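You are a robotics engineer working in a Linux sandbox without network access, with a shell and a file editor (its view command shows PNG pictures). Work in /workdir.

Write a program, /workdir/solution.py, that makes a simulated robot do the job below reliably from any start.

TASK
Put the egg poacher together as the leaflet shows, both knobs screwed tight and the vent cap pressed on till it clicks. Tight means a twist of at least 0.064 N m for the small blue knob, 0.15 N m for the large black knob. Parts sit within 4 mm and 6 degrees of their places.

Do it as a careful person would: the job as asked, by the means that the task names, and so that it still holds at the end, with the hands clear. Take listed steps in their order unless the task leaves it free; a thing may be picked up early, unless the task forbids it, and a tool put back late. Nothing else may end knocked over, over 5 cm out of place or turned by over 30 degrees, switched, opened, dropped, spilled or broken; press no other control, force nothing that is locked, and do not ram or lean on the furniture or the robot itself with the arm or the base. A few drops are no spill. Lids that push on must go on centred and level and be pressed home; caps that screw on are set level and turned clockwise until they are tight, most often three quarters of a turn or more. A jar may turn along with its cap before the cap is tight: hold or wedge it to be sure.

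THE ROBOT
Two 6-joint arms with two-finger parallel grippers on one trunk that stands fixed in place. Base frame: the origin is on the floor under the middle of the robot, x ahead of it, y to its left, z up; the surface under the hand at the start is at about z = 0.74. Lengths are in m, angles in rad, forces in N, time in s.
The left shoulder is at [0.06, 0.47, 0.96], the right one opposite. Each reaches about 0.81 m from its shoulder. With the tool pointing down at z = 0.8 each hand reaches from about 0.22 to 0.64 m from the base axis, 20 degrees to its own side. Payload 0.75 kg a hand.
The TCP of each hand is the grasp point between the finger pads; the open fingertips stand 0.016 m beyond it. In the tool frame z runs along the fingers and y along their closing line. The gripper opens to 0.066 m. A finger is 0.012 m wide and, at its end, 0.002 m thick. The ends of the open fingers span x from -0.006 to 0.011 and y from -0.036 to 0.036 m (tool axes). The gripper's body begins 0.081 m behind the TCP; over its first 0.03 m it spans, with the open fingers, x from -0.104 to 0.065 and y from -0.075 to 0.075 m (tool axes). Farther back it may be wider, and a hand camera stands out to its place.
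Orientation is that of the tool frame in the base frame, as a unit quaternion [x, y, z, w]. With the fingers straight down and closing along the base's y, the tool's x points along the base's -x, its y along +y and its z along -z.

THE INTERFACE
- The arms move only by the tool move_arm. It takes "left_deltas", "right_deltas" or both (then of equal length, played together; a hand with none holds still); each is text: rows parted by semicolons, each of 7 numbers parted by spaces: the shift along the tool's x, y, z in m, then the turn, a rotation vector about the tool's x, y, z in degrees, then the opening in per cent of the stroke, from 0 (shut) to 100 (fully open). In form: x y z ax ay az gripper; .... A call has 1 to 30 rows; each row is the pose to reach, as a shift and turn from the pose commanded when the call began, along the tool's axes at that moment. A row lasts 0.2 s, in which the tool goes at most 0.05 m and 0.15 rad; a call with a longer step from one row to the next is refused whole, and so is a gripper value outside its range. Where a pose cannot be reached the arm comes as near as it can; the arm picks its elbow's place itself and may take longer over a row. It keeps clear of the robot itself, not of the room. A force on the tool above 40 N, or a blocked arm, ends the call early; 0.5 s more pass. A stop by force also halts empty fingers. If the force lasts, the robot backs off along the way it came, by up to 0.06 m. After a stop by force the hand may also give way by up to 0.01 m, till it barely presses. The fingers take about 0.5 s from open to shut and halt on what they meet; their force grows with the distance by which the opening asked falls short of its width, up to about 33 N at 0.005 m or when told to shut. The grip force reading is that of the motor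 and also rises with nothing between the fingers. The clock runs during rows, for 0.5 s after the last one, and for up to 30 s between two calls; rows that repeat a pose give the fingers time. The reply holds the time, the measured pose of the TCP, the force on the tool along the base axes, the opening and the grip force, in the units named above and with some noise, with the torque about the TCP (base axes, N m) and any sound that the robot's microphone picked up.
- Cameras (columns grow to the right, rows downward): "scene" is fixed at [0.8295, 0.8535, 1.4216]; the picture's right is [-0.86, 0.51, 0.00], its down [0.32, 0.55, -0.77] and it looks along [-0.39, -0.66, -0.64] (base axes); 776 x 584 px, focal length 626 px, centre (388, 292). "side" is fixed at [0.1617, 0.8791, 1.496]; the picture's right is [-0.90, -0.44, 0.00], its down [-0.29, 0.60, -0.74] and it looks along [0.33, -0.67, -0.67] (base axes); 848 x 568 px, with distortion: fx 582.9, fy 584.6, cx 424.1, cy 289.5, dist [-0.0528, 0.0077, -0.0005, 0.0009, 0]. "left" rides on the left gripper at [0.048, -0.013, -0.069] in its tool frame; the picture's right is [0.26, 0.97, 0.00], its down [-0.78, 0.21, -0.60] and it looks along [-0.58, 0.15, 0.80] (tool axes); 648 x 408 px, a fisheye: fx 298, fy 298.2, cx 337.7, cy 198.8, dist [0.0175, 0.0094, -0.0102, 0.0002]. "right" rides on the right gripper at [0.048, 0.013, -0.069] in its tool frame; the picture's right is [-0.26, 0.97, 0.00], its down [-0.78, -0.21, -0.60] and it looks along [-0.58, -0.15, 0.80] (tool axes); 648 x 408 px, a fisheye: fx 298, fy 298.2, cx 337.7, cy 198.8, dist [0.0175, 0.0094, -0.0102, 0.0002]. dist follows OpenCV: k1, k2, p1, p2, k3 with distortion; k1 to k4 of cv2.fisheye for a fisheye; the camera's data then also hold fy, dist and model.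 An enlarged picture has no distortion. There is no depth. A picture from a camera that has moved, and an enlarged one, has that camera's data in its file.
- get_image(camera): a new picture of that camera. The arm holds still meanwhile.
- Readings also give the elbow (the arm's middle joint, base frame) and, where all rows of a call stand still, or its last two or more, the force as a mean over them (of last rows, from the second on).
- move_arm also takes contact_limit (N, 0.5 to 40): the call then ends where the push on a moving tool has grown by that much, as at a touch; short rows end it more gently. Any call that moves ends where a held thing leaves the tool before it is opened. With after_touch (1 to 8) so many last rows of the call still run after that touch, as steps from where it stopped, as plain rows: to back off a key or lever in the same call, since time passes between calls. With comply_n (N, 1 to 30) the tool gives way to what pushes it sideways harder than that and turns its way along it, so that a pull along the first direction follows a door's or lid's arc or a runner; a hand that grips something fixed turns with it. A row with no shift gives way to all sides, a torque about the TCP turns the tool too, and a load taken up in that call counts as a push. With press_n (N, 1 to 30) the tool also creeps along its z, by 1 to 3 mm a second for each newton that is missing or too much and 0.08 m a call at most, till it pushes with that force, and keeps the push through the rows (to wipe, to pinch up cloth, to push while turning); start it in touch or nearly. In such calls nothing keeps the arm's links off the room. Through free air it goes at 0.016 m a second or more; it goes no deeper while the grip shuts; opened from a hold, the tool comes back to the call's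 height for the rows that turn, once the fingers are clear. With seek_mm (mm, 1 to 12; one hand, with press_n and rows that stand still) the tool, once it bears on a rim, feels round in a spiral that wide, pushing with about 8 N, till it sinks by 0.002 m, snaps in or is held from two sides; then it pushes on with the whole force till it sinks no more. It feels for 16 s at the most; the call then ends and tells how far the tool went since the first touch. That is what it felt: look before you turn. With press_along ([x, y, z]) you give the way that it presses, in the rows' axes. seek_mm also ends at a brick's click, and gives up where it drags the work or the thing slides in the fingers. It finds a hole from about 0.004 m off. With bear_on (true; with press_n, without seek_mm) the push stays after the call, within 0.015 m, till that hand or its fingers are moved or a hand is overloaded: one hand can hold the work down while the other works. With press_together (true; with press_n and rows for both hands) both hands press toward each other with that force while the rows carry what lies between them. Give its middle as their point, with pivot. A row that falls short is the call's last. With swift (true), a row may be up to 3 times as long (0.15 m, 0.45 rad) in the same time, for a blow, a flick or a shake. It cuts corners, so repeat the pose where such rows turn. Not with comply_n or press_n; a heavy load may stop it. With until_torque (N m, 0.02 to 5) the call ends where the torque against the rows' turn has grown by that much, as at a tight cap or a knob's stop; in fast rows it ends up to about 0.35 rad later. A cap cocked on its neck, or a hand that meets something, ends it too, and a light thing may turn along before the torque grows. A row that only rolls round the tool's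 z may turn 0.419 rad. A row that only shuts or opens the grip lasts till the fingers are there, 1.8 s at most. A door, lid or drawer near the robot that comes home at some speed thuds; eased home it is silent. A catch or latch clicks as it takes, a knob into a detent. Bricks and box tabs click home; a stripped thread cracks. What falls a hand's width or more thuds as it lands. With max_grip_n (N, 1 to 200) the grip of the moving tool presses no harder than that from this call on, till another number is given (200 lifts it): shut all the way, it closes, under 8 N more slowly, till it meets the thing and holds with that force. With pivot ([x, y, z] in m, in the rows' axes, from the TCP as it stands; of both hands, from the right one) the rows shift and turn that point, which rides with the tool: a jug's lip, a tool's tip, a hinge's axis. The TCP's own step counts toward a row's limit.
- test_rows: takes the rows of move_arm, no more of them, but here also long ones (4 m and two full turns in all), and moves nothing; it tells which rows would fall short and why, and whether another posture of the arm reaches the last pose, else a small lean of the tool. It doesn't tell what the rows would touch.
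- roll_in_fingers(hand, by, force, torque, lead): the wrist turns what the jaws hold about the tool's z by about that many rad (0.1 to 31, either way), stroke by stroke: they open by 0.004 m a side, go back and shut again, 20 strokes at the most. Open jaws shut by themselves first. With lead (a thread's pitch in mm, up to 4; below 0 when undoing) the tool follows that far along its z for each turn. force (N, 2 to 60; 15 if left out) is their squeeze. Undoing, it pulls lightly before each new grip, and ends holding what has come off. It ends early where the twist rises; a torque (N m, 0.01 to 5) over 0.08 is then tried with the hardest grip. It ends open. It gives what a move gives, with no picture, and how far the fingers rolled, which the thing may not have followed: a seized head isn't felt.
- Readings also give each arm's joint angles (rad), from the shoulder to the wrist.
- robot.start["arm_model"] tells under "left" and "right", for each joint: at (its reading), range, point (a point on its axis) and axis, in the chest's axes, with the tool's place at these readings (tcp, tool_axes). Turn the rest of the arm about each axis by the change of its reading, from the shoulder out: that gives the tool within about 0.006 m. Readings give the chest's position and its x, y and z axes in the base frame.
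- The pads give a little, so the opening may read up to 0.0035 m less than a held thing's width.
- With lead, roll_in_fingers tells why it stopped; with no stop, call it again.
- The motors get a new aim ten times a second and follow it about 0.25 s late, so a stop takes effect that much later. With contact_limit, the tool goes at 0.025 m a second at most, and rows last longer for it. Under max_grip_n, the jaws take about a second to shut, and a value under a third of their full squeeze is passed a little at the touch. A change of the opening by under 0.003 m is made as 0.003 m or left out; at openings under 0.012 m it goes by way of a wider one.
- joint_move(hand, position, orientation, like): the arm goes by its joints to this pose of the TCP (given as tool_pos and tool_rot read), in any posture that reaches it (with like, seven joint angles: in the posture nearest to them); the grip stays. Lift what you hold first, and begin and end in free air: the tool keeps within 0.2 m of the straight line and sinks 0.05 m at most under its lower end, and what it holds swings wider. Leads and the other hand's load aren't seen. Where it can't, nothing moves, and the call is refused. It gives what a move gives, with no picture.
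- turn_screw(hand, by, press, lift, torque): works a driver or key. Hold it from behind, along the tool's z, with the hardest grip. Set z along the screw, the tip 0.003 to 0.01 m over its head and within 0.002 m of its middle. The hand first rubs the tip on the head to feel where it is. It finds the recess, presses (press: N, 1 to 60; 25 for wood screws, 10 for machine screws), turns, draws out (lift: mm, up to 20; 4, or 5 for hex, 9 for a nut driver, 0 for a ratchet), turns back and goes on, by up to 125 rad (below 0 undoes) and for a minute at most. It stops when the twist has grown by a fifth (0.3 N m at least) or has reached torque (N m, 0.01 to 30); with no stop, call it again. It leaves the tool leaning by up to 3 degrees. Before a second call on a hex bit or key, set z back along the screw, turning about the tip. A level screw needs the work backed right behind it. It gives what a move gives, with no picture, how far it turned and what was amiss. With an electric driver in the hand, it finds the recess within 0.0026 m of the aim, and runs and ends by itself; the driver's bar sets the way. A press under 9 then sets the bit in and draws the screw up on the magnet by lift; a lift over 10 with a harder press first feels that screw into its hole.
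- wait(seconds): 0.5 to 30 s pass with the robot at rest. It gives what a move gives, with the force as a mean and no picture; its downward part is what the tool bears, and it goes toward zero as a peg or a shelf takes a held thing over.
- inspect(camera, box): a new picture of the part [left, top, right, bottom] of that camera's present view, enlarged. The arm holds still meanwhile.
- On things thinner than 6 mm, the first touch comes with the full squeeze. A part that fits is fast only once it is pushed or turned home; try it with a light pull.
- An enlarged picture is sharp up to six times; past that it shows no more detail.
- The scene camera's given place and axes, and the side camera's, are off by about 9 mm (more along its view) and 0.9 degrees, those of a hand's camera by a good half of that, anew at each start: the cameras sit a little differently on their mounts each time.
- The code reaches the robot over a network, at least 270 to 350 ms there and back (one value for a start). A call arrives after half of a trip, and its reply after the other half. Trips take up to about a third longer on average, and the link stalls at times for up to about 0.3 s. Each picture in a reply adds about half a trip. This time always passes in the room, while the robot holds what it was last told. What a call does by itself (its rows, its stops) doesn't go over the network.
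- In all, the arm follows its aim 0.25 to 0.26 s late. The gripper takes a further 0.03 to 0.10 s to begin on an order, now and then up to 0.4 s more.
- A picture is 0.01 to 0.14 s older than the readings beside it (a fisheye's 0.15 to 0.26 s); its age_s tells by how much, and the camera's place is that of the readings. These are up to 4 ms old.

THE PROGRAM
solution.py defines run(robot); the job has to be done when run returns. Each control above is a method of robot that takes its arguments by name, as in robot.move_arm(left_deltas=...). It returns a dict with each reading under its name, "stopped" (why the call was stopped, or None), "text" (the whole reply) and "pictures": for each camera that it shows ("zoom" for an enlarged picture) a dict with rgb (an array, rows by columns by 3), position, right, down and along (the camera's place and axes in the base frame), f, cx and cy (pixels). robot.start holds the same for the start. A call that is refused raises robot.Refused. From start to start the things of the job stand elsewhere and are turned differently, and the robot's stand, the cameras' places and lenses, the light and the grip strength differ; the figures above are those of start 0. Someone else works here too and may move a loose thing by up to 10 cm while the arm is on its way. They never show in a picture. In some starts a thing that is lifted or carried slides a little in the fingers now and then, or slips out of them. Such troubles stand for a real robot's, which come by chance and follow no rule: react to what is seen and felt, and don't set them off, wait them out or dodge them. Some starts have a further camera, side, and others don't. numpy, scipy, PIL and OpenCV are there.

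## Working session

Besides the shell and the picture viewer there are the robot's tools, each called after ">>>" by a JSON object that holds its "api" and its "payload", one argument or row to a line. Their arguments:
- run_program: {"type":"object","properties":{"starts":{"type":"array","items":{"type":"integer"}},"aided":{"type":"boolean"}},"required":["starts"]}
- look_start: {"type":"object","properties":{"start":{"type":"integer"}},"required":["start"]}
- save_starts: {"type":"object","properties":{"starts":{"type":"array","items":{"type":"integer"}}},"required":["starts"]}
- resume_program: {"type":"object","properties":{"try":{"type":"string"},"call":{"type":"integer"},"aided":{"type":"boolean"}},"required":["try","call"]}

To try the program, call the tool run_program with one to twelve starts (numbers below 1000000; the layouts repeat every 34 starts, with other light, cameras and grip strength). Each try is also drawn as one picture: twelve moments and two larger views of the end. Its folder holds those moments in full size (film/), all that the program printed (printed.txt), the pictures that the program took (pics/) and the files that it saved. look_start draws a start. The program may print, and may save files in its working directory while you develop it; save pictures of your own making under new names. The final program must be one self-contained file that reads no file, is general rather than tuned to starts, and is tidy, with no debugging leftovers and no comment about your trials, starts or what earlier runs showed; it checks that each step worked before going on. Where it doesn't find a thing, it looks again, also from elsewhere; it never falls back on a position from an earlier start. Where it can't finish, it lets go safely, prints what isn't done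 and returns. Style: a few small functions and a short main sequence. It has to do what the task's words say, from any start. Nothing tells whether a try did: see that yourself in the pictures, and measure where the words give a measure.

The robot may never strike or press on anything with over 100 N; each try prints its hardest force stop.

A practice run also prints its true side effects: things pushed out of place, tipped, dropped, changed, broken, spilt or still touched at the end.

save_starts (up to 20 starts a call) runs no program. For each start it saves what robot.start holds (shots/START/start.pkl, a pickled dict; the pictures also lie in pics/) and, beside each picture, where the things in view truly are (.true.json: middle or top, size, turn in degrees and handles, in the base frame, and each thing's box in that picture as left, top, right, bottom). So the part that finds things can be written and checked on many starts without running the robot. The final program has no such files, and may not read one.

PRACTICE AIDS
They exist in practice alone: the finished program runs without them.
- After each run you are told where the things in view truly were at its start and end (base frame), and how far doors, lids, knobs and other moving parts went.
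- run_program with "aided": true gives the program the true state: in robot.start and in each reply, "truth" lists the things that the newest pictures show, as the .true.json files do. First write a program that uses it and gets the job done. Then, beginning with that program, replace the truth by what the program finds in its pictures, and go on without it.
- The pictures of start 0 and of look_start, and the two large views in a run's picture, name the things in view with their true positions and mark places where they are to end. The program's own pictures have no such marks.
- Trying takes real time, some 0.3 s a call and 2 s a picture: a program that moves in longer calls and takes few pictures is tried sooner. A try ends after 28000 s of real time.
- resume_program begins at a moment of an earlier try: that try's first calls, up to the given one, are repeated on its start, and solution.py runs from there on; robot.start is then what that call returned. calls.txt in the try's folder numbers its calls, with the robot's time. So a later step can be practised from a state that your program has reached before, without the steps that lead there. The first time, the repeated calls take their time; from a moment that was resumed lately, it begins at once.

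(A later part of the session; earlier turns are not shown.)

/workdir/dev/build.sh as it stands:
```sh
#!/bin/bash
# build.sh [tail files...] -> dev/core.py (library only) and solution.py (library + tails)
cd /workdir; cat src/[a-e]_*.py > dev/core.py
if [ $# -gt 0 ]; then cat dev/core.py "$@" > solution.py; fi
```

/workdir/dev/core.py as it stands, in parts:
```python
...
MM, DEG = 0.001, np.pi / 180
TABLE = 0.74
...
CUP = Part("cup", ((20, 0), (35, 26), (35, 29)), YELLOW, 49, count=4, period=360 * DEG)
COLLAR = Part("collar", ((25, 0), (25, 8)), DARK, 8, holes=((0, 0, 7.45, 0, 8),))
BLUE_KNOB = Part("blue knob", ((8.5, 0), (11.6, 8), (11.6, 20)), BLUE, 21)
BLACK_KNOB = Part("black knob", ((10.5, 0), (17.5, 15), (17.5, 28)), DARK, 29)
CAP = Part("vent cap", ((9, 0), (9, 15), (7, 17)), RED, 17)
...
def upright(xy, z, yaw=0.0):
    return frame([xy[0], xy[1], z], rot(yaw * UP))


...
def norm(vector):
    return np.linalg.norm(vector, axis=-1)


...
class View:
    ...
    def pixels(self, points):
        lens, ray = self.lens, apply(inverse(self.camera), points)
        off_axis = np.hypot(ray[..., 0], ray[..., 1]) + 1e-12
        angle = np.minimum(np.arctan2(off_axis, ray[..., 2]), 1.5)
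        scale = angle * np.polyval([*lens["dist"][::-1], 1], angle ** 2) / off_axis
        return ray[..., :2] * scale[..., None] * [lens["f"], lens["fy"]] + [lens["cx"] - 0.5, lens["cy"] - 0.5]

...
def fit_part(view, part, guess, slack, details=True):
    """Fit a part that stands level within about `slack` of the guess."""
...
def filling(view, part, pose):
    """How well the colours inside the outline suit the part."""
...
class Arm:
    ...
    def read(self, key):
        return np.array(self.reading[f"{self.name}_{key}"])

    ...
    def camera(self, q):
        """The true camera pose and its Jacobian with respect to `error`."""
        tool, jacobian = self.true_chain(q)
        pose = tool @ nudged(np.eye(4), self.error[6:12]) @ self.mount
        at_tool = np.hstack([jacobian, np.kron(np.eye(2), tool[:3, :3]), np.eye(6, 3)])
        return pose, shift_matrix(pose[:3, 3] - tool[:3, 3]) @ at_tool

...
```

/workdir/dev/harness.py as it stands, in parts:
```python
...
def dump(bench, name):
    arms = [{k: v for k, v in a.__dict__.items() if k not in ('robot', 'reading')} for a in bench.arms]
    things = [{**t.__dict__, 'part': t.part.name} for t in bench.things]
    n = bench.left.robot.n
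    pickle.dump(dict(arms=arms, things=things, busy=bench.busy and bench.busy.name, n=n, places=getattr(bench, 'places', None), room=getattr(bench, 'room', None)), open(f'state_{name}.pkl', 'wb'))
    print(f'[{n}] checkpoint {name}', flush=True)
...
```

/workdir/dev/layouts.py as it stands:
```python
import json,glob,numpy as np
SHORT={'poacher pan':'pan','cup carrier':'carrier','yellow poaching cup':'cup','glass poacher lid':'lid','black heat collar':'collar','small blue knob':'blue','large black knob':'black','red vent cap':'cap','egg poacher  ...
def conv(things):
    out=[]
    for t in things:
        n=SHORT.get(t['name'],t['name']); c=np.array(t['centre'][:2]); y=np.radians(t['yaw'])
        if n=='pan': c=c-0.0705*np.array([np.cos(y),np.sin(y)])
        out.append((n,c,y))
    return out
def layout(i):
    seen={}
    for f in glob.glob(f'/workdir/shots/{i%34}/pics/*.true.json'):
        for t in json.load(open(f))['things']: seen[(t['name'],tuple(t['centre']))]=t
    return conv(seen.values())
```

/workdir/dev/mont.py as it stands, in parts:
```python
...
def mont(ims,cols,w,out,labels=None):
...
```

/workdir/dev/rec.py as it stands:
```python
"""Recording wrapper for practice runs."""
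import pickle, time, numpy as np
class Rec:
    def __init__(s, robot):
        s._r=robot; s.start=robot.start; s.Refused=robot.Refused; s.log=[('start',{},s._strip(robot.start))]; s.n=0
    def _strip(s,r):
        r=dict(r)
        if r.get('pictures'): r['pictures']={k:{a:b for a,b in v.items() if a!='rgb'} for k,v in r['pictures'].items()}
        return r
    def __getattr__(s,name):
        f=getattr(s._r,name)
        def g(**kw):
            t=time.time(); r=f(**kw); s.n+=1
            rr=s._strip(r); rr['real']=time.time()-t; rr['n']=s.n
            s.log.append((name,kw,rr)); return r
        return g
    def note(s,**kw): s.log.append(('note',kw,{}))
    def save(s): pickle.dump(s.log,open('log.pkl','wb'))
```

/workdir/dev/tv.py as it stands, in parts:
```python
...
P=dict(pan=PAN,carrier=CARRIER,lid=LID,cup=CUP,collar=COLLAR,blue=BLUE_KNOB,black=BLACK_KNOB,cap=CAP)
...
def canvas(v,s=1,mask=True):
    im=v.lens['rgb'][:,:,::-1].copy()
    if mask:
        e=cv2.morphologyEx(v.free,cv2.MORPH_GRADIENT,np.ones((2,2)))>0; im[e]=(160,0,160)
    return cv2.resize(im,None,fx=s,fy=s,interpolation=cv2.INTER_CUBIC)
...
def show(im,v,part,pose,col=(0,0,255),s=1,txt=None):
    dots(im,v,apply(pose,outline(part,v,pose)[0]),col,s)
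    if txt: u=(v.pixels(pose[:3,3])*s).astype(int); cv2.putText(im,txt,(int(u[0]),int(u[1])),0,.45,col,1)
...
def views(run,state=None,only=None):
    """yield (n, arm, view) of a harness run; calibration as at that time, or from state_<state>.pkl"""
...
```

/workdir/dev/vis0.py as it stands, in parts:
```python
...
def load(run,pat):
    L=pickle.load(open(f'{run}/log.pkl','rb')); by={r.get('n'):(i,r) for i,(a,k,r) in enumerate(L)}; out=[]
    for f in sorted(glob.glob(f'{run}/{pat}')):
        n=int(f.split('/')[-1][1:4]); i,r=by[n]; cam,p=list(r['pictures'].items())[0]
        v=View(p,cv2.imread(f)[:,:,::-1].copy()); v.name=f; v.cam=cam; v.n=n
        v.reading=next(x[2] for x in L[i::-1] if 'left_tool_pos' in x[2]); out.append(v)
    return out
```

View /tmp/lay.png

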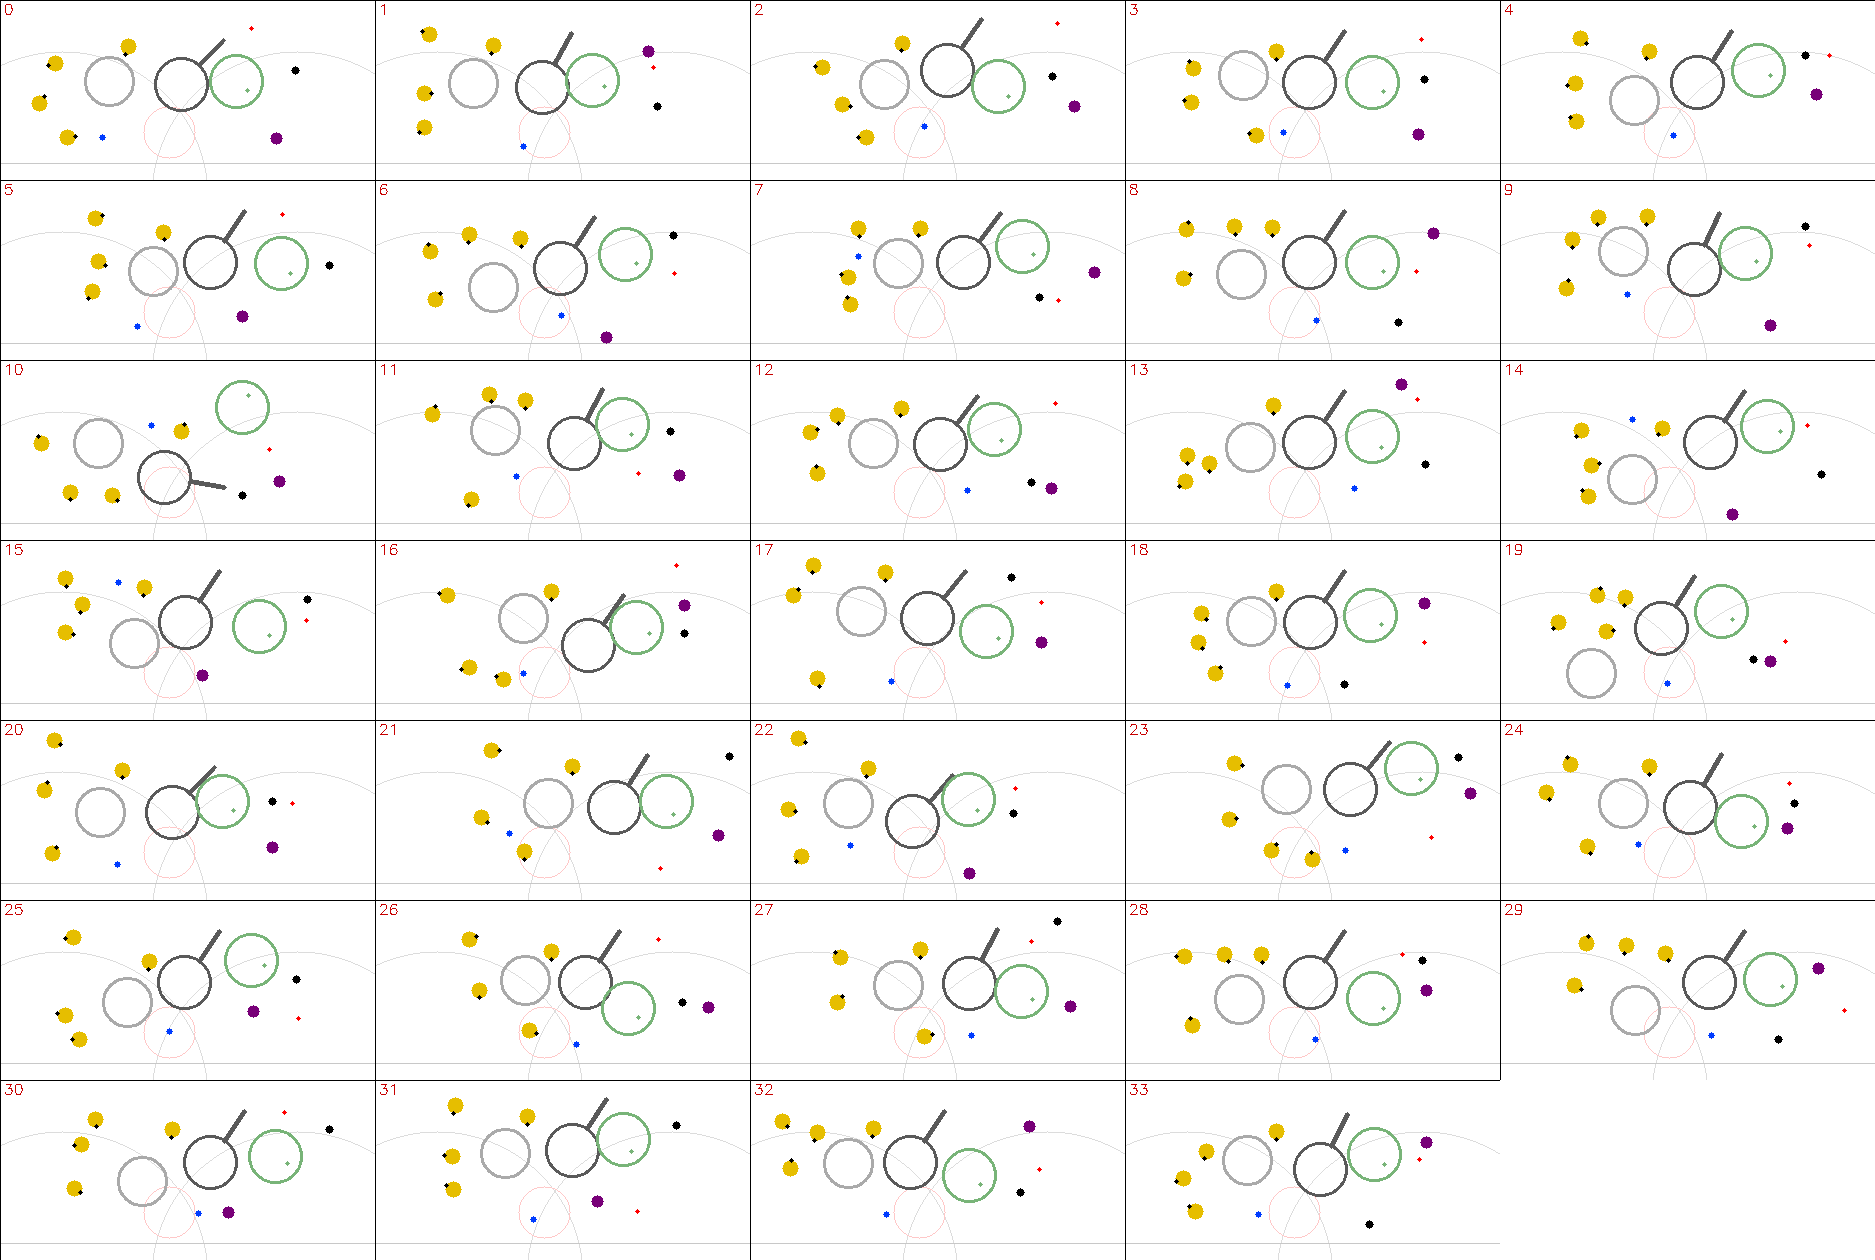

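```bash
cd /workdir; python3 - <<'EOF'
import json
for t in json.load(open('shots/0/pics/000_scene.true.json'))['things']: print({k:v for k,v in t.items() if k!='box'})
EOF
ls runs/006_start8/*.png runs/006_start2/*.png | tr '\n' ' '; cat dev/geo1.py | head -30; cat runs/006_start8/solution.py | head -50
```

```text
{'name': 'poacher pan', 'centre': [0.562, -0.054, 0.771], 'size': [0.349, 0.208, 0.062], 'yaw': -44.0, 'tilt': 0, 'foot_top_z': [0.74, 0.802]}
{'name': 'cup carrier', 'centre': [0.522, 0.284, 0.751], 'size': [0.196, 0.196, 0.023], 'yaw': -72.0, 'tilt': 0, 'foot_top_z': [0.74, 0.763]}
{'name': 'yellow poaching cup', 'centre': [0.301, 0.448, 0.764], 'size': [0.07, 0.07, 0.049], 'yaw': -86.0, 'tilt': 0, 'foot_top_z': [0.74, 0.789]}
{'name': 'yellow poaching cup', 'centre': [0.438, 0.561, 0.764], 'size': [0.07, 0.07, 0.049], 'yaw': -35.0, 'tilt': 0, 'foot_top_z': [0.74, 0.789]}
{'name': 'yellow poaching cup', 'centre': [0.598, 0.499, 0.764], 'size': [0.07, 0.07, 0.049], 'yaw': 111.0, 'tilt': 0, 'foot_top_z': [0.74, 0.789]}
{'name': 'yellow poaching cup', 'centre': [0.662, 0.208, 0.764], 'size': [0.07, 0.07, 0.049], 'yaw': 161.0, 'tilt': 0, 'foot_top_z': [0.74, 0.789]}
{'name': 'glass poacher lid', 'centre': [0.524, -0.227, 0.771], 'size': [0.208, 0.208, 0.062], 'yaw': -130.0, 'tilt': 0, 'foot_top_z': [0.74, 0.802]}
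{'name': 'black heat collar', 'centre': [0.298, -0.385, 0.744], 'size': [0.05, 0.05, 0.008], 'yaw': -69.0, 'tilt': 0, 'foot_top_z': [0.74, 0.748]}
{'name': 'small blue knob', 'centre': [0.301, 0.312, 0.75], 'size': [0.024, 0.024, 0.021], 'yaw': -117.0, 'tilt': 0, 'foot_top_z': [0.74, 0.761]}
{'name': 'large black knob', 'centre': [0.569, -0.46, 0.754], 'size': [0.036, 0.036, 0.029], 'yaw': -161.0, 'tilt': 0, 'foot_top_z': [0.74, 0.769]}
{'name': 'red vent cap', 'centre': [0.736, -0.286, 0.748], 'size': [0.018, 0.018, 0.017], 'yaw': 10.0, 'tilt': 0, 'foot_top_z': [0.74, 0.757]}
runs/006_start2/film.png runs/006_start2/i020.png runs/006_start2/i022.png runs/006_start2/i024.png runs/006_start2/i026.png runs/006_start2/i028.png runs/006_start2/i030.png runs/006_start2/i032.png runs/006_start2/i034.png runs/006_start2/i043.png runs/006_start2/i060.png runs/006_start2/i069.png runs/006_start2/i072.png runs/006_start2/i074.png runs/006_start2/i076.png runs/006_start2/i078.png runs/006_start2/i080.png runs/006_start2/i082.png runs/006_start2/z003_scene_pan.png runs/006_start2/z004_scene_carrier.png runs/006_start2/z005_scene_cup.png runs/006_start2/z006_scene_lid.png runs/006_start2/z007_scene_collar.png runs/006_start2/z008_scene_blue.png runs/006_start2/z009_scene_black.png runs/006_start2/z010_scene_cap.png runs/006_start2/z011_side_pan.png runs/006_start2/z012_side_carrier.png runs/006_start2/z013_side_cup.png runs/006_start2/z014_side_lid.png runs/006_start2/z015_side_collar.png runs/006_start2/z016_side_blue.png runs/006_start2/z017_side_black.png runs/006_start2/z018_side_cap.png runs/006_start8/film.png runs/006_start8/i020.png runs/006_start8/i022.png runs/006_start8/i024.png runs/006_start8/i026.png runs/006_start8/i028.png runs/006_start8/i030.png runs/006_start8/i032.png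 runs/006_start8/i034.png runs/006_start8/i043.png runs/006_start8/i060.png runs/006_start8/i069.png runs/006_start8/i072.png runs/006_start8/i074.png runs/006_start8/i076.png runs/006_start8/i078.png runs/006_start8/i080.png runs/006_start8/i082.png runs/006_start8/z003_scene_pan.png runs/006_start8/z004_scene_carrier.png runs/006_start8/z005_scene_cup.png runs/006_start8/z006_scene_lid.png runs/006_start8/z007_scene_collar.png runs/006_start8/z008_scene_blue.png runs/006_start8/z009_scene_black.png runs/006_start8/z010_scene_cap.png runs/006_start8/z011_side_pan.png runs/006_start8/z012_side_carrier.png runs/006_start8/z013_side_cup.png runs/006_start8/z014_side_lid.png runs/006_start8/z015_side_collar.png runs/006_start8/z016_side_blue.png runs/006_start8/z017_side_black.png runs/006_start8/z018_side_cap.png import sys; sys.path.insert(0,'/workdir/dev')
from vis0 import *; from layouts import *; from mont import mont
from scipy.ndimage import maximum_filter
np.set_printoptions(precision=1,suppress=True,linewidth=200)
def coarse(v,X,T):
    best=None
    for dx in np.arange(-.04,.041,.002):
        for dy in np.arange(-.04,.041,.002):
            d=np.array([dx,dy,0,0,0,0]); u=v.proj(X,d); t=v.proj(X+1e-4*T,d)-u; t/=np.linalg.norm(t,axis=1)[:,None]; n=np.stack([-t[:,1],t[:,0]],1)
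            s=np.minimum(np.linalg.norm(v.sample(u+3*n)-v.sample(u-3*n),axis=1),40).mean()
            if best is None or s>best[0]: best=(s,d)
    return best[1]
def cat(cs): return np.vstack([c[0] for c in cs]),np.vstack([c[1] for c in cs])
if __name__=='__main__':
  ims=[]
  for kind in ('carrier','pan','lid'):
    V=[]
    for s in (8,13,24,2):
        lay={n:(c,y) for n,c,y in layout(s)}; c,y=lay[kind]
        for v in load(f'runs/006_start{s}',f'z*_{kind}.png'):
            C=lambda z,o=(0,0):[c[0]+o[0],c[1]+o[1],0.74+z]
            if kind=='carrier': X,T=cat([circle(C(.003),.098)]+[circle(C(.003,.0555*np.array([np.cos(y+a),np.sin(y+a)])),.031,40) for a in np.radians([45,135,225,315])])
            if kind=='pan': X,T=cat([circle(C(.062),.104),circle(C(.062),.1005)])
            if kind=='lid': X,T=cat([circle(C(.011),.104),circle(C(.053),.007,20),circle(C(.062),.003,12),circle(C(.048,.055*np.array([np.cos(y),np.sin(y)])),.010,20)])
            d=coarse(v,X,T); d,n,m=fit(v,X,T,np.array([.05,.05,.02,.02,.02,.02]),(8,5,3),d)
            print(kind,s,v.name[-18:],d[:3]*1000,np.degrees(d[3:]),n,len(X),round(m,2))
            if len(V)<4: ims.append(draw(v,X,d))
            V.append(v)
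  mont(ims,4,480,'/tmp/a.png')
import numpy as np, sys, pickle, cv2, time
sys.path.insert(0,'/workdir/dev')
from rec import Rec
from arm0 import *
def proj(p,X):
    d=np.array(X)-p['position']
    return np.array([p['cx']+p['f']*(d@p['right'])/(d@p['along']), p['cy']+p['f']*(d@p['down'])/(d@p['along'])])
def run(robot):
    print('t0',time.time())
    robot=Rec(robot)
    L,Rr=Arm(robot,'left'),Arm(robot,'right')
    T={}
    for t in robot.start['truth']:
        c=np.array(t['centre'])
        if t['name']=='poacher pan': c[:2]-=0.0705*np.array([np.cos(np.radians(t['yaw'])),np.sin(np.radians(t['yaw']))])
        T.setdefault(t['name'].split()[-1] if 'knob' not in t['name'] else t['name'].split()[1],[]).append(c)
    def shot(a):
        p=robot.get_image(camera=a.n)['pictures'][a.n]
        cv2.imwrite('i%03d.png'%robot.n,p['rgb'][:,:,::-1])
    def at(a,c,z,yaw,back=0.0,tilt=(0,0)):
        R=rz(yaw)@DOWN@rot(np.radians([tilt[0],tilt[1],0]))
        if a.go(np.array([c[0],c[1],z])+back*(rz(yaw)@DOWN)[:,0],R,hold=1) is not None: shot(a)
    try:
        Rr.go(np.array([0.25,-0.6,1.0]),DOWN); L.go(np.array([0.25,0.6,1.0]),DOWN)
        for cam in ('scene','side'):
            P=robot.start['pictures'][cam]
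            for n,cs in T.items():
                u=proj(P,cs[0]); big=n in('pan','lid','carrier')
                w=max(64,0.125*P['f']/np.linalg.norm(cs[0]-P['position'])) if big else 64
                try:
                    p=robot.inspect(camera=cam,box=[int(u[0]-w),int(u[1]-w*.75),int(u[0]+w),int(u[1]+w*.75)])['pictures']['zoom']
                    cv2.imwrite('z%03d_%s_%s.png'%(robot.n,cam,n),p['rgb'][:,:,::-1])
                except robot.Refused as e: print(e)
        c=T['carrier'][0]; pan=T['pan'][0]; lid=T['lid'][0]
        at(L,c,0.93,0,0.05); at(L,c,0.84,-40,0.02); at(L,c,0.84,-120,0.02); at(L,c,0.87,60,0.03); at(L,c,0.80,0)
        at(L,T['cup'][0],0.85,-50,0.02); at(L,T['blue'][0],0.86,-20,0.04); at(L,T['blue'][0],0.79,-20,0.0)
        at(L,pan,0.92,-40,0.05); at(L,pan,0.84,-40); at(L,pan,0.86,-130,0.02); at(L,pan,0.87,50,0.02)
        L.go(np.array([pan[0],pan[1],0.88]),rz(-40)@DOWN)
        q0=L.q.copy(); step=np.array([1.5,6,4,4,4,4])*1e-3
        for k in [1,2,3,4,5,6,7,8,7,6,5,4,3,2,1,0,-1,-2,-3,-4,-5,-6,-7,-8,-6,-4,-2,0,2,4,6,8]:
            L.send([q0+k*step])
            if k in (8,-8): shot(L)
        L.go(np.array([0.3,0.45,0.95]),DOWN)
        at(Rr,lid,0.95,0,0.06); at(Rr,lid,0.86,40,0.03); at(Rr,lid,0.86,120,0.03); at(Rr,lid,0.87,-60,0.03); at(Rr,lid,0.83,20)
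        at(Rr,lid,0.86,20,0.13,(0,-30))
        at(Rr,pan,0.92,40,0.05); at(Rr,pan,0.84,40); at(Rr,pan,0.86,130,0.02); at(Rr,pan,0.87,-50,0.02)
    finally:
        robot.save(); print('t1',time.time())
```

```bash
cd /workdir; python3 - <<'EOF'
import cv2,glob,numpy as np
rows=[]
for kind in ('black','collar','blue','cap','cup'):
    ims=[]
    for s in (8,13,2):
        for f in sorted(glob.glob(f'runs/006_start{s}/z*_{kind}.png')):
            im=cv2.imread(f); h,w=im.shape[:2]; r=int(h*(.16 if kind!='cup' else .36))
            c=im[h//2-r:h//2+r,w//2-r:w//2+r]; c=(255*(c/255.)**.6).astype(np.uint8)
            ims.append(cv2.resize(c,(250,250),interpolation=cv2.INTER_CUBIC))
    rows.append(np.hstack(ims))
cv2.imwrite('/tmp/a.png',np.vstack(rows))
EOF
```

```text
(no output)
```

View /tmp/a.png

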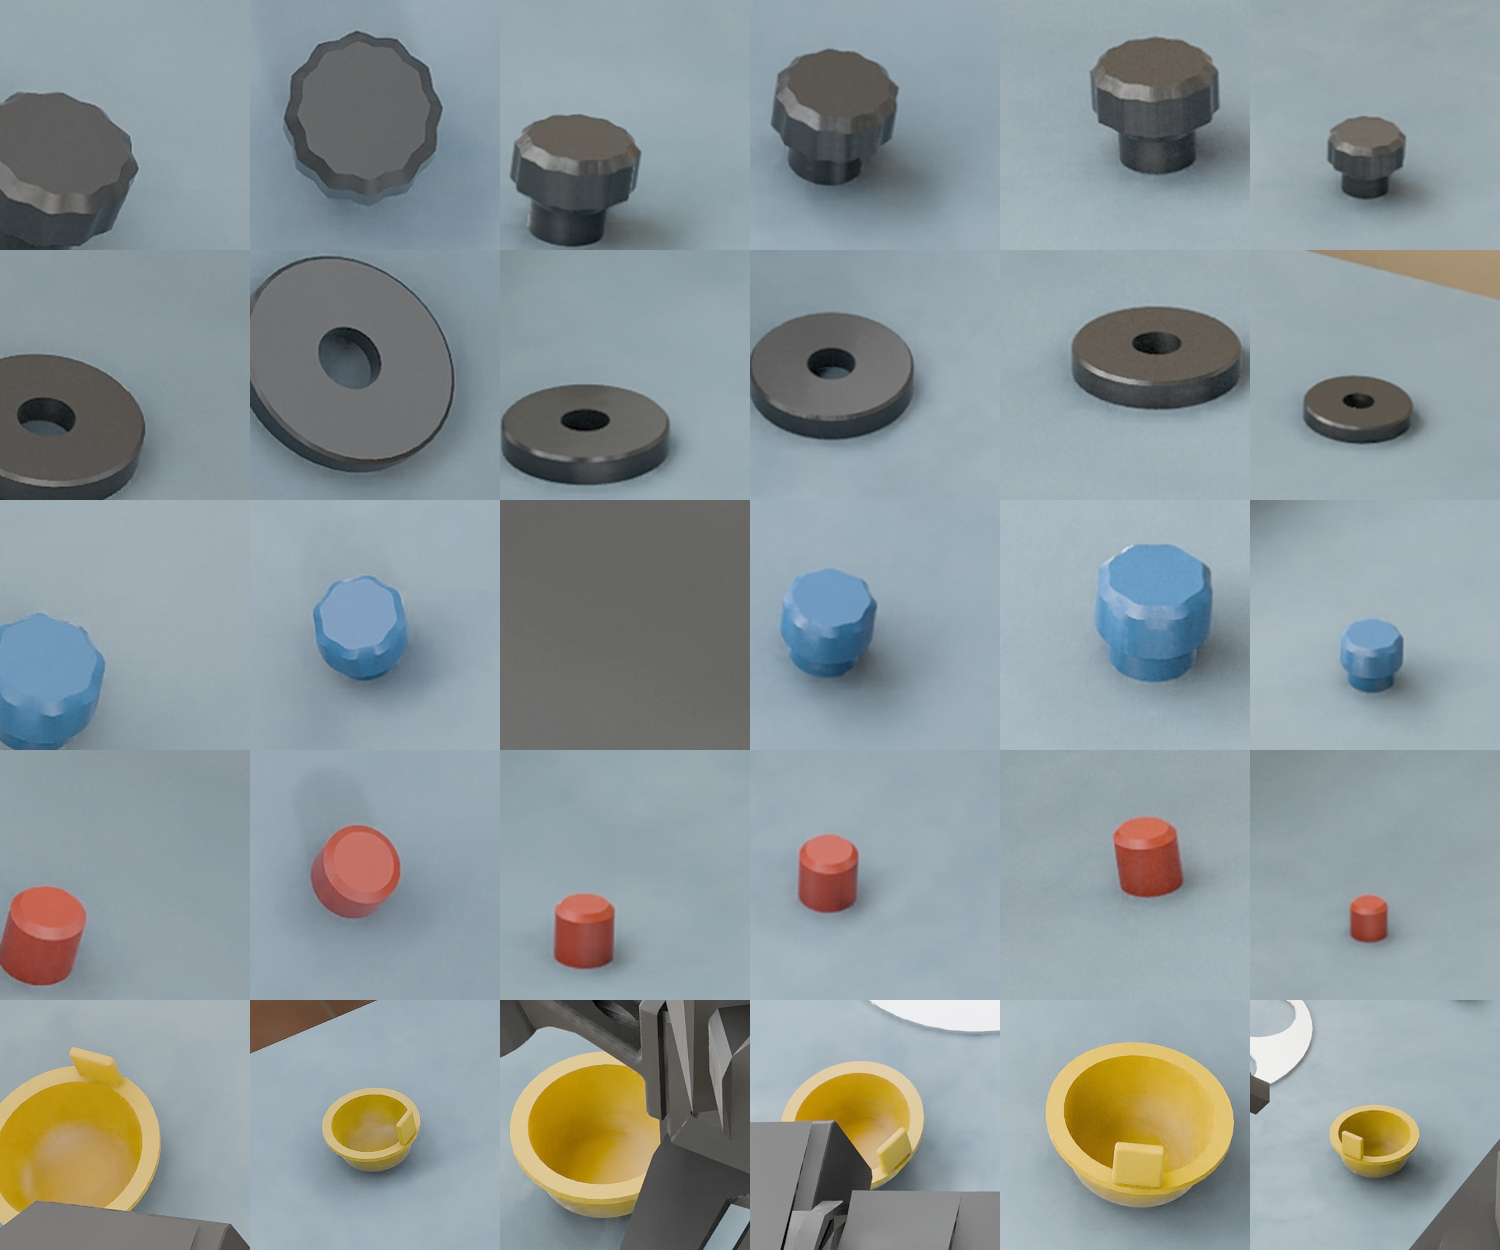

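```bash
cd /workdir; export OMP_NUM_THREADS=1; python3 - <<'EOF'
import pickle
L=pickle.load(open('runs/016_start0/log.pkl','rb'))
for n,k,r in L[20:30]:
    t=r.get('truth')
    print(n, r.get('n'), round(r.get('real',0),1), None if t is None else [(x['name'][-9:],x['yaw']) for x in t if 'blue' in x['name'] or 'carr' in x['name']], len(t or []))
print(L[21][2].keys())
EOF
cat /tmp/t11.py; grep -l press_n runs/*/solution.py
```

```text
move_arm 189 4.7 [('p carrier', -43.0), ('blue knob', 89.0)] 11
move_arm 190 13.6 [('p carrier', -43.0), ('blue knob', -15.0)] 11
move_arm 191 14.9 [('p carrier', -43.0), ('blue knob', -119.0)] 11
move_arm 192 17.6 [('p carrier', -43.0), ('blue knob', 164.0)] 11
get_image 193 3.0 [('p carrier', -43.0), ('blue knob', 164.0)] 11
move_arm 194 6.3 [('p carrier', -47.0), ('blue knob', 159.0)] 11
move_arm 195 6.3 [('p carrier', -52.0), ('blue knob', 154.0)] 11
get_image 196 2.7 [('p carrier', -52.0), ('blue knob', 154.0)] 11
move_arm 197 7.3 [('p carrier', -58.0), ('blue knob', 149.0)] 11
move_arm 198 6.4 [('p carrier', -62.0), ('blue knob', 144.0)] 11
dict_keys(['stopped', 'text', 'time_s', 'left_tool_pos', 'left_tool_rot', 'left_force', 'left_ft_torque', 'left_opening', 'left_grip_force', 'left_joint angles', 'left_elbow', 'right_tool_pos', 'right_tool_rot', 'right_force', 'right_ft_torque', 'right_opening', 'right_grip_force', 'right_joint angles', 'right_elbow', "left joints allow a turn about the tool's z of", 'chest position', 'chest axes', 'truth', 'pictures', 'real', 'n'])
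import sys; sys.path.insert(0,'/workdir/dev')
from tv import *
ims=[]; N={v:k for k,v in P.items()}
for s in map(int,sys.argv[3:]):
    t=time.time(); V=list(views(f'runs/{sys.argv[2]}_start{s}',only=range(30)))
    for a in {x[1] for x in V}:
        a.error*=0; a.error_spread=np.linalg.inv(a.prior); own=[v for n,b,v in V if b is a]
        for v in own: a.place_view(v)
        calibrate_on(a,own)
    vs=[v for n,a,v in V]; things=identify(vs,[p for p in LARGE+SMALL for _ in range(p.count)]); o=''
    for th in sorted(things,key=lambda t:N[t.part]):
        tr=min([x for x in layout(s) if x[0]==N[th.part]],key=lambda x:norm(x[1]-th.xy)); o+=' %s %d'%(N[th.part],1000*norm(tr[1]-th.xy))+('/%d'%np.degrees(wrap(th.yaw-tr[2],th.part.period)) if th.part.period else '')
    print(s,len(things),o,'%.0fs'%(time.time()-t))
    pl,room=map_table(vs,things); ims.append(cv2.resize(cv2.applyColorMap(np.uint8(np.clip(room.reshape(66,-1)*1500,0,255)),cv2.COLORMAP_JET)[::-1,::-1],None,fx=3,fy=3,interpolation=0))
mont(ims,3,510,sys.argv[1])
runs/007_start0/solution.py
runs/007_start1/solution.py
runs/008_start0/solution.py
runs/008_start1/solution.py
```

```bash
cd /workdir; export OMP_NUM_THREADS=1; python3 - <<'EOF'
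import pickle,numpy as np
L=pickle.load(open('runs/008_start0/log.pkl','rb'))
for i,(n,k,r) in enumerate(L):
    if 'press_n' in k or (i and 'press_n' in L[i-1][1]) or (i+1<len(L) and 'press_n' in L[i+1][1]):
        if 'text' in r: print(n,{a:(b if 'deltas' not in a else b[-45:]) for a,b in k.items()},[l for l in r['text'].split('\n') if l.startswith(('time','left_tool_pos','left_force','stop','left hand'))or ':' not in l[:25]])
EOF
cat > /tmp/t12.py <<'EOF'
import sys; sys.path.insert(0,'/workdir/dev')
from tv import *
import core, dataclasses
V=[]
for s in (0,1,3,5,10,14,17,21,23,27,30,33):
    vs=list(views(f'runs/009_start{s}',state='survey',only=range(30)))
    for n,a,v in vs: V.append((s,n,v))
pickle.dump(V,open('/tmp/V.pkl','wb'))
EOF
python3 /tmp/t12.py; ls -la /tmp/V.pkl
```

```text
move_arm {'left_deltas': ';0 0 0 0 0 0 30;0 0 0 0 0 0 30;0 0 0 0 0 0 30', 'press_n': 5} ['time_s: 66.7', 'left_tool_pos: [0.3226, 0.02, 0.757]', 'left_force: [-1.0, 2.7, 12.0]', "left joints allow a turn about the tool's z of: [2.967, -2.967]"]
wait {'seconds': 0.5} ['time_s: 68.0', 'left_tool_pos: [0.3226, 0.02, 0.757]', 'left_force: [-0.7, 1.8, 11.2]']
move_arm {'left_deltas': ';0 0 0 0 0 0 30;0 0 0 0 0 0 30;0 0 0 0 0 0 30', 'press_n': 10} ['time_s: 70.9', 'left_tool_pos: [0.3226, 0.02, 0.757]', 'left_force: [-0.5, 4.2, 13.8]', "left joints allow a turn about the tool's z of: [2.967, -2.967]"]
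wait {'seconds': 0.5} ['time_s: 72.3', 'left_tool_pos: [0.3226, 0.02, 0.757]', 'left_force: [-1.0, 3.0, 13.1]']
move_arm {'left_deltas': ';0 0 0 0 0 0 30;0 0 0 0 0 0 30;0 0 0 0 0 0 30', 'press_n': 20} ['time_s: 75.1', 'left_tool_pos: [0.3227, 0.0198, 0.7569]', 'left_force: [-5.4, 11.4, 21.8]', "left joints allow a turn about the tool's z of: [2.967, -2.967]"]
wait {'seconds': 0.5} ['time_s: 76.5', 'left_tool_pos: [0.3227, 0.0198, 0.7569]', 'left_force: [-5.4, 10.0, 20.7]']
move_arm {'left_deltas': ';0 0 0 0 0 0 30;0 0 0 0 0 0 30;0 0 0 0 0 0 30', 'press_n': 30} ['time_s: 78.5', 'left_tool_pos: [0.3226, 0.0198, 0.757]', 'left_force: [-2.3, 2.1, 6.1]', "left joints allow a turn about the tool's z of: [2.967, -2.967]", 'stops so far: 1, the hardest at 40 N', 'stopped in row 6 (left hand): the force on the tool passed its limit at 40 N (the readings are from after the stop); the commanded pose is now the measured one']
wait {'seconds': 0.5} ['time_s: 79.9', 'left_tool_pos: [0.3226, 0.0198, 0.7571]', 'left_force: [-0.9, 0.9, 1.8]', 'stops so far: 1, the hardest at 40 N']
-rw-r--r-- 1 agent agent 711172701 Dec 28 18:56 /tmp/V.pkl
```

```bash
cd /workdir; export OMP_NUM_THREADS=1; cat > /tmp/t13.py <<'EOF'
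import sys; sys.path.insert(0,'/workdir/dev')
from tv import *
import dataclasses
V=pickle.load(open('/tmp/V.pkl','rb'))
def cases(name):
    out=[]
    for s,n,v in V:
        for nm,c,y in layout(s):
            if nm==name:
                p=np.r_[c,TABLE]; u=v.pixels(p); d=norm(p-v.camera[:3,3])
                if 40<u[0]<600 and 40<u[1]<370 and d<.42 and v.free[int(u[1]),int(u[0])]: out.append((s,n,v,c))
    return out
def test(name,ringsets):
    C=cases(name)
    for rings in ringsets:
        part=dataclasses.replace(P[name],rings=rings); m=[];e=[]
        for s,n,v,c in C:
            f=fit_part(v,part,upright(c,TABLE),5*MM); m.append(f.match); e.append(norm(f.xy-c)*1000)
        print(name,rings,len(C),'match %.2f p10 %.2f err %.1f'%(np.mean(m),np.percentile(m,10),np.median(e)))
test('black',[BLACK_KNOB.rings,((11,0),(17,14),(17,26.5),(14.8,29)),((11,0),(16.5,14),(16.5,26.5),(14.3,29)),((11,0),(16,14),(16,26.5),(14,29)),((10,0),(17,16),(17,26),(14,29)),((11,0),(17.3,14),(17.3,26.5),(15,29))])
test('blue',[BLUE_KNOB.rings,((8.5,0),(11.3,7),(11.3,18.7),(9.5,21)),((8.5,0),(11,7),(11,18.7),(9.2,21)),((8.5,0),(11.6,7),(11.6,18.7),(9.8,21))])
test('cap',[CAP.rings,((9,0),(9,14.7),(6.7,17)),((8.6,0),(8.6,14.7),(6.4,17)),((9.4,0),(9.4,14.7),(7,17))])
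test('collar',[COLLAR.rings,((25,0),(25,7),(24,8)),((24.5,0),(24.5,7),(23.5,8))])
test('cup',[CUP.rings,((17,0),(25,8),(35,26),(35,29)),((17,0),(25,8),(35,26),(35,28)),((17,0),(25,8),(35,27),(35,30))])
C=cases('black'); ims=[]
for s,n,v,c in C[:24]:
    part=dataclasses.replace(BLACK_KNOB,rings=((11,0),(17,14),(17,26.5),(14.8,29)))
    f=fit_part(v,part,upright(c,TABLE),5*MM); im=canvas(v,4); show(im,v,part,f.pose,s=4); u=(v.pixels(f.pose[:3,3]+[0,0,.015])*4).astype(int)
    im=im[max(0,u[1]-110):u[1]+110,max(0,u[0]-110):u[0]+110].copy(); cv2.putText(im,'%d %.2f'%(s,f.match),(2,14),0,.5,(0,255,255),1); ims.append(cv2.resize(im,(220,220)))
mont(ims,8,220,'/tmp/a.png')
EOF
python3 /tmp/t13.py
```

```text
black ((10.5, 0), (17.5, 15), (17.5, 28)) 20 match 0.52 p10 0.37 err 3.2
black ((11, 0), (17, 14), (17, 26.5), (14.8, 29)) 20 match 0.72 p10 0.64 err 3.3
black ((11, 0), (16.5, 14), (16.5, 26.5), (14.3, 29)) 20 match 0.56 p10 0.31 err 3.0
black ((11, 0), (16, 14), (16, 26.5), (14, 29)) 20 match 0.46 p10 0.24 err 2.8
black ((10, 0), (17, 16), (17, 26), (14, 29)) 20 match 0.66 p10 0.53 err 3.3
black ((11, 0), (17.3, 14), (17.3, 26.5), (15, 29)) 20 match 0.70 p10 0.57 err 3.2
blue ((8.5, 0), (11.6, 8), (11.6, 20)) 22 match 0.52 p10 0.37 err 4.6
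blue ((8.5, 0), (11.3, 7), (11.3, 18.7), (9.5, 21)) 22 match 0.72 p10 0.63 err 4.6
blue ((8.5, 0), (11, 7), (11, 18.7), (9.2, 21)) 22 match 0.71 p10 0.57 err 4.7
blue ((8.5, 0), (11.6, 7), (11.6, 18.7), (9.8, 21)) 22 match 0.63 p10 0.53 err 4.6
cap ((9, 0), (9, 15), (7, 17)) 23 match 0.40 p10 0.31 err 3.8
cap ((9, 0), (9, 14.7), (6.7, 17)) 23 match 0.42 p10 0.34 err 3.6
cap ((8.6, 0), (8.6, 14.7), (6.4, 17)) 23 match 0.62 p10 0.49 err 3.8
cap ((9.4, 0), (9.4, 14.7), (7, 17)) 23 match 0.34 p10 0.23 err 3.9
collar ((25, 0), (25, 8)) 21 match 0.49 p10 0.39 err 3.7
collar ((25, 0), (25, 7), (24, 8)) 21 match 0.51 p10 0.35 err 3.7
collar ((24.5, 0), (24.5, 7), (23.5, 8)) 21 match 0.37 p10 0.20 err 3.9
cup ((20, 0), (35, 26), (35, 29)) 89 match 0.77 p10 0.67 err 4.3
cup ((17, 0), (25, 8), (35, 26), (35, 29)) 89 match 0.77 p10 0.69 err 4.4
cup ((17, 0), (25, 8), (35, 26), (35, 28)) 89 match 0.75 p10 0.65 err 4.4
cup ((17, 0), (25, 8), (35, 27), (35, 30)) 89 match 0.77 p10 0.64 err 4.3
```

View /tmp/a.png

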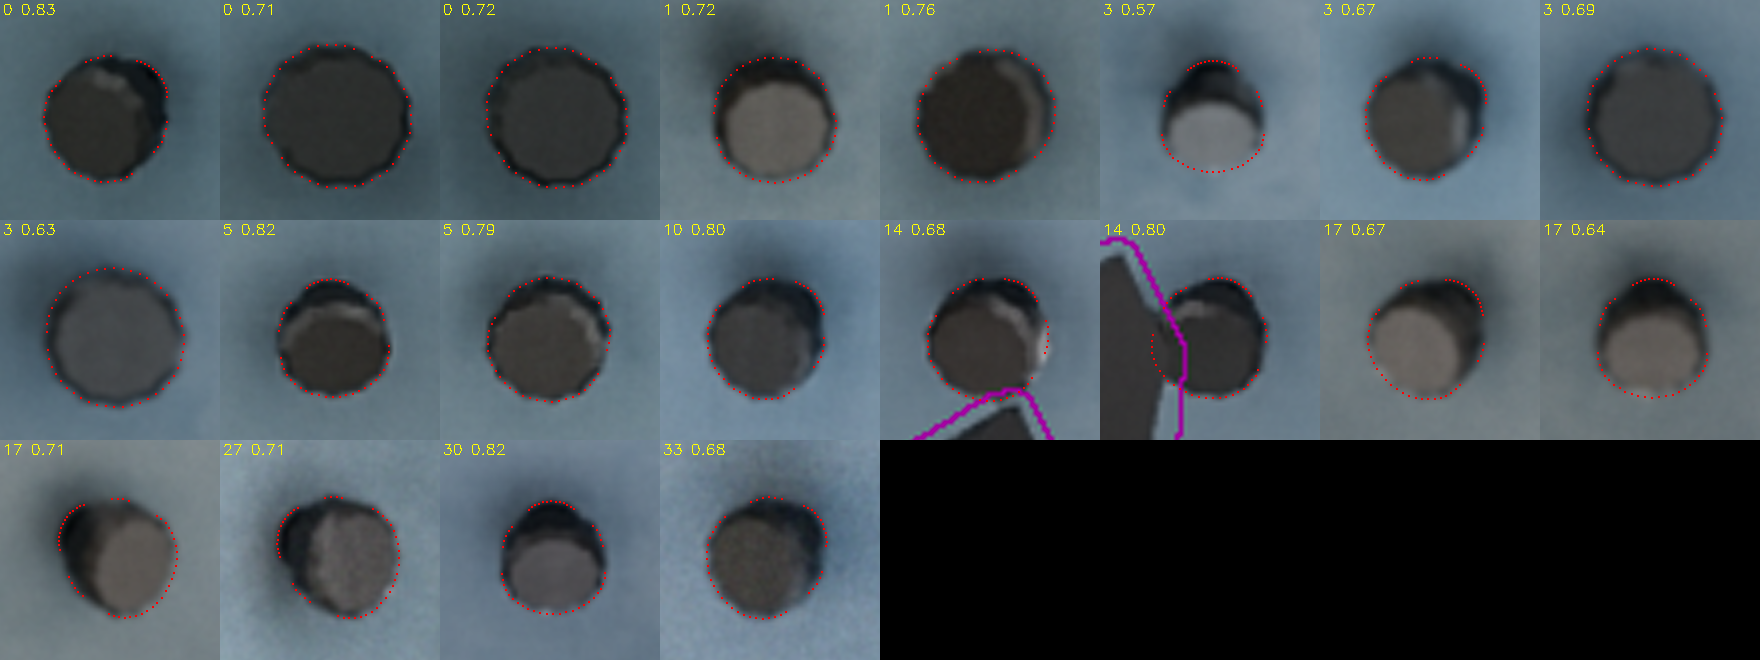

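```bash
cd /workdir; export OMP_NUM_THREADS=1; sed -i 's/^BLUE_KNOB = .*/BLUE_KNOB = Part("blue knob", ((8.5, 0), (11.2, 7), (11.2, 18.7), (9.4, 21)), BLUE, 21)/; s/^BLACK_KNOB = .*/BLACK_KNOB = Part("black knob", ((11, 0), (17.1, 14), (17.1, 26.5), (14.9, 29)), DARK, 29)/; s/^CAP = .*/CAP = Part("vent cap", ((8.6, 0), (8.6, 14.7), (6.4, 17)), RED, 17)/; s/((20, 0), (35, 26), (35, 29))/((17, 0), (25, 8), (35, 26), (35, 29))/' src/a_head.py; bash dev/build.sh
python3 - <<'EOF'
src=open('/tmp/t13.py').read().split("test('black'")[0]; exec(src)
test('cap',[CAP.rings,((8.3,0),(8.3,14.7),(6.2,17)),((8.6,0),(8.6,14),(6.4,16.4)),((8.8,0),(8.8,14),(6.4,16.4)),((8.5,0),(8.5,14),(6.4,16.5)),((8.6,1),(8.6,14.7),(6.4,17))])
test('collar',[COLLAR.rings,((25.3,0),(25.3,7),(24.3,8)),((25,0),(25,7.3),(24.3,8))])
ims=[]
for nm in ('collar','cap'):
  part=P[nm]
  for s,n,v,c in cases(nm)[:(16 if nm=='collar' else 8)]:
    f=fit_part(v,part,upright(c,TABLE),5*MM); k=4 if nm=='collar' else 8; im=canvas(v,k); show(im,v,part,f.pose,s=k,col=(0,255,0)); u=(v.pixels(f.pose[:3,3]+[0,0,.006])*k).astype(int)
    im=im[max(0,u[1]-130):u[1]+130,max(0,u[0]-130):u[0]+130].copy(); cv2.putText(im,'%d %.2f fill %.2f'%(s,f.match,filling(v,part,f.pose)),(2,14),0,.5,(0,255,255),1); ims.append(cv2.resize(im,(220,220)))
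mont(ims,8,220,'/tmp/a.png')
EOF
```

```text
cap ((8.6, 0), (8.6, 14.7), (6.4, 17)) 23 match 0.62 p10 0.49 err 3.8
cap ((8.3, 0), (8.3, 14.7), (6.2, 17)) 23 match 0.73 p10 0.49 err 3.8
cap ((8.6, 0), (8.6, 14), (6.4, 16.4)) 23 match 0.69 p10 0.51 err 3.8
cap ((8.8, 0), (8.8, 14), (6.4, 16.4)) 23 match 0.59 p10 0.46 err 3.9
cap ((8.5, 0), (8.5, 14), (6.4, 16.5)) 23 match 0.72 p10 0.51 err 3.8
cap ((8.6, 1), (8.6, 14.7), (6.4, 17)) 23 match 0.70 p10 0.52 err 3.8
collar ((25, 0), (25, 8)) 21 match 0.49 p10 0.39 err 3.7
collar ((25.3, 0), (25.3, 7), (24.3, 8)) 21 match 0.50 p10 0.37 err 3.5
collar ((25, 0), (25, 7.3), (24.3, 8)) 21 match 0.51 p10 0.36 err 3.7
```

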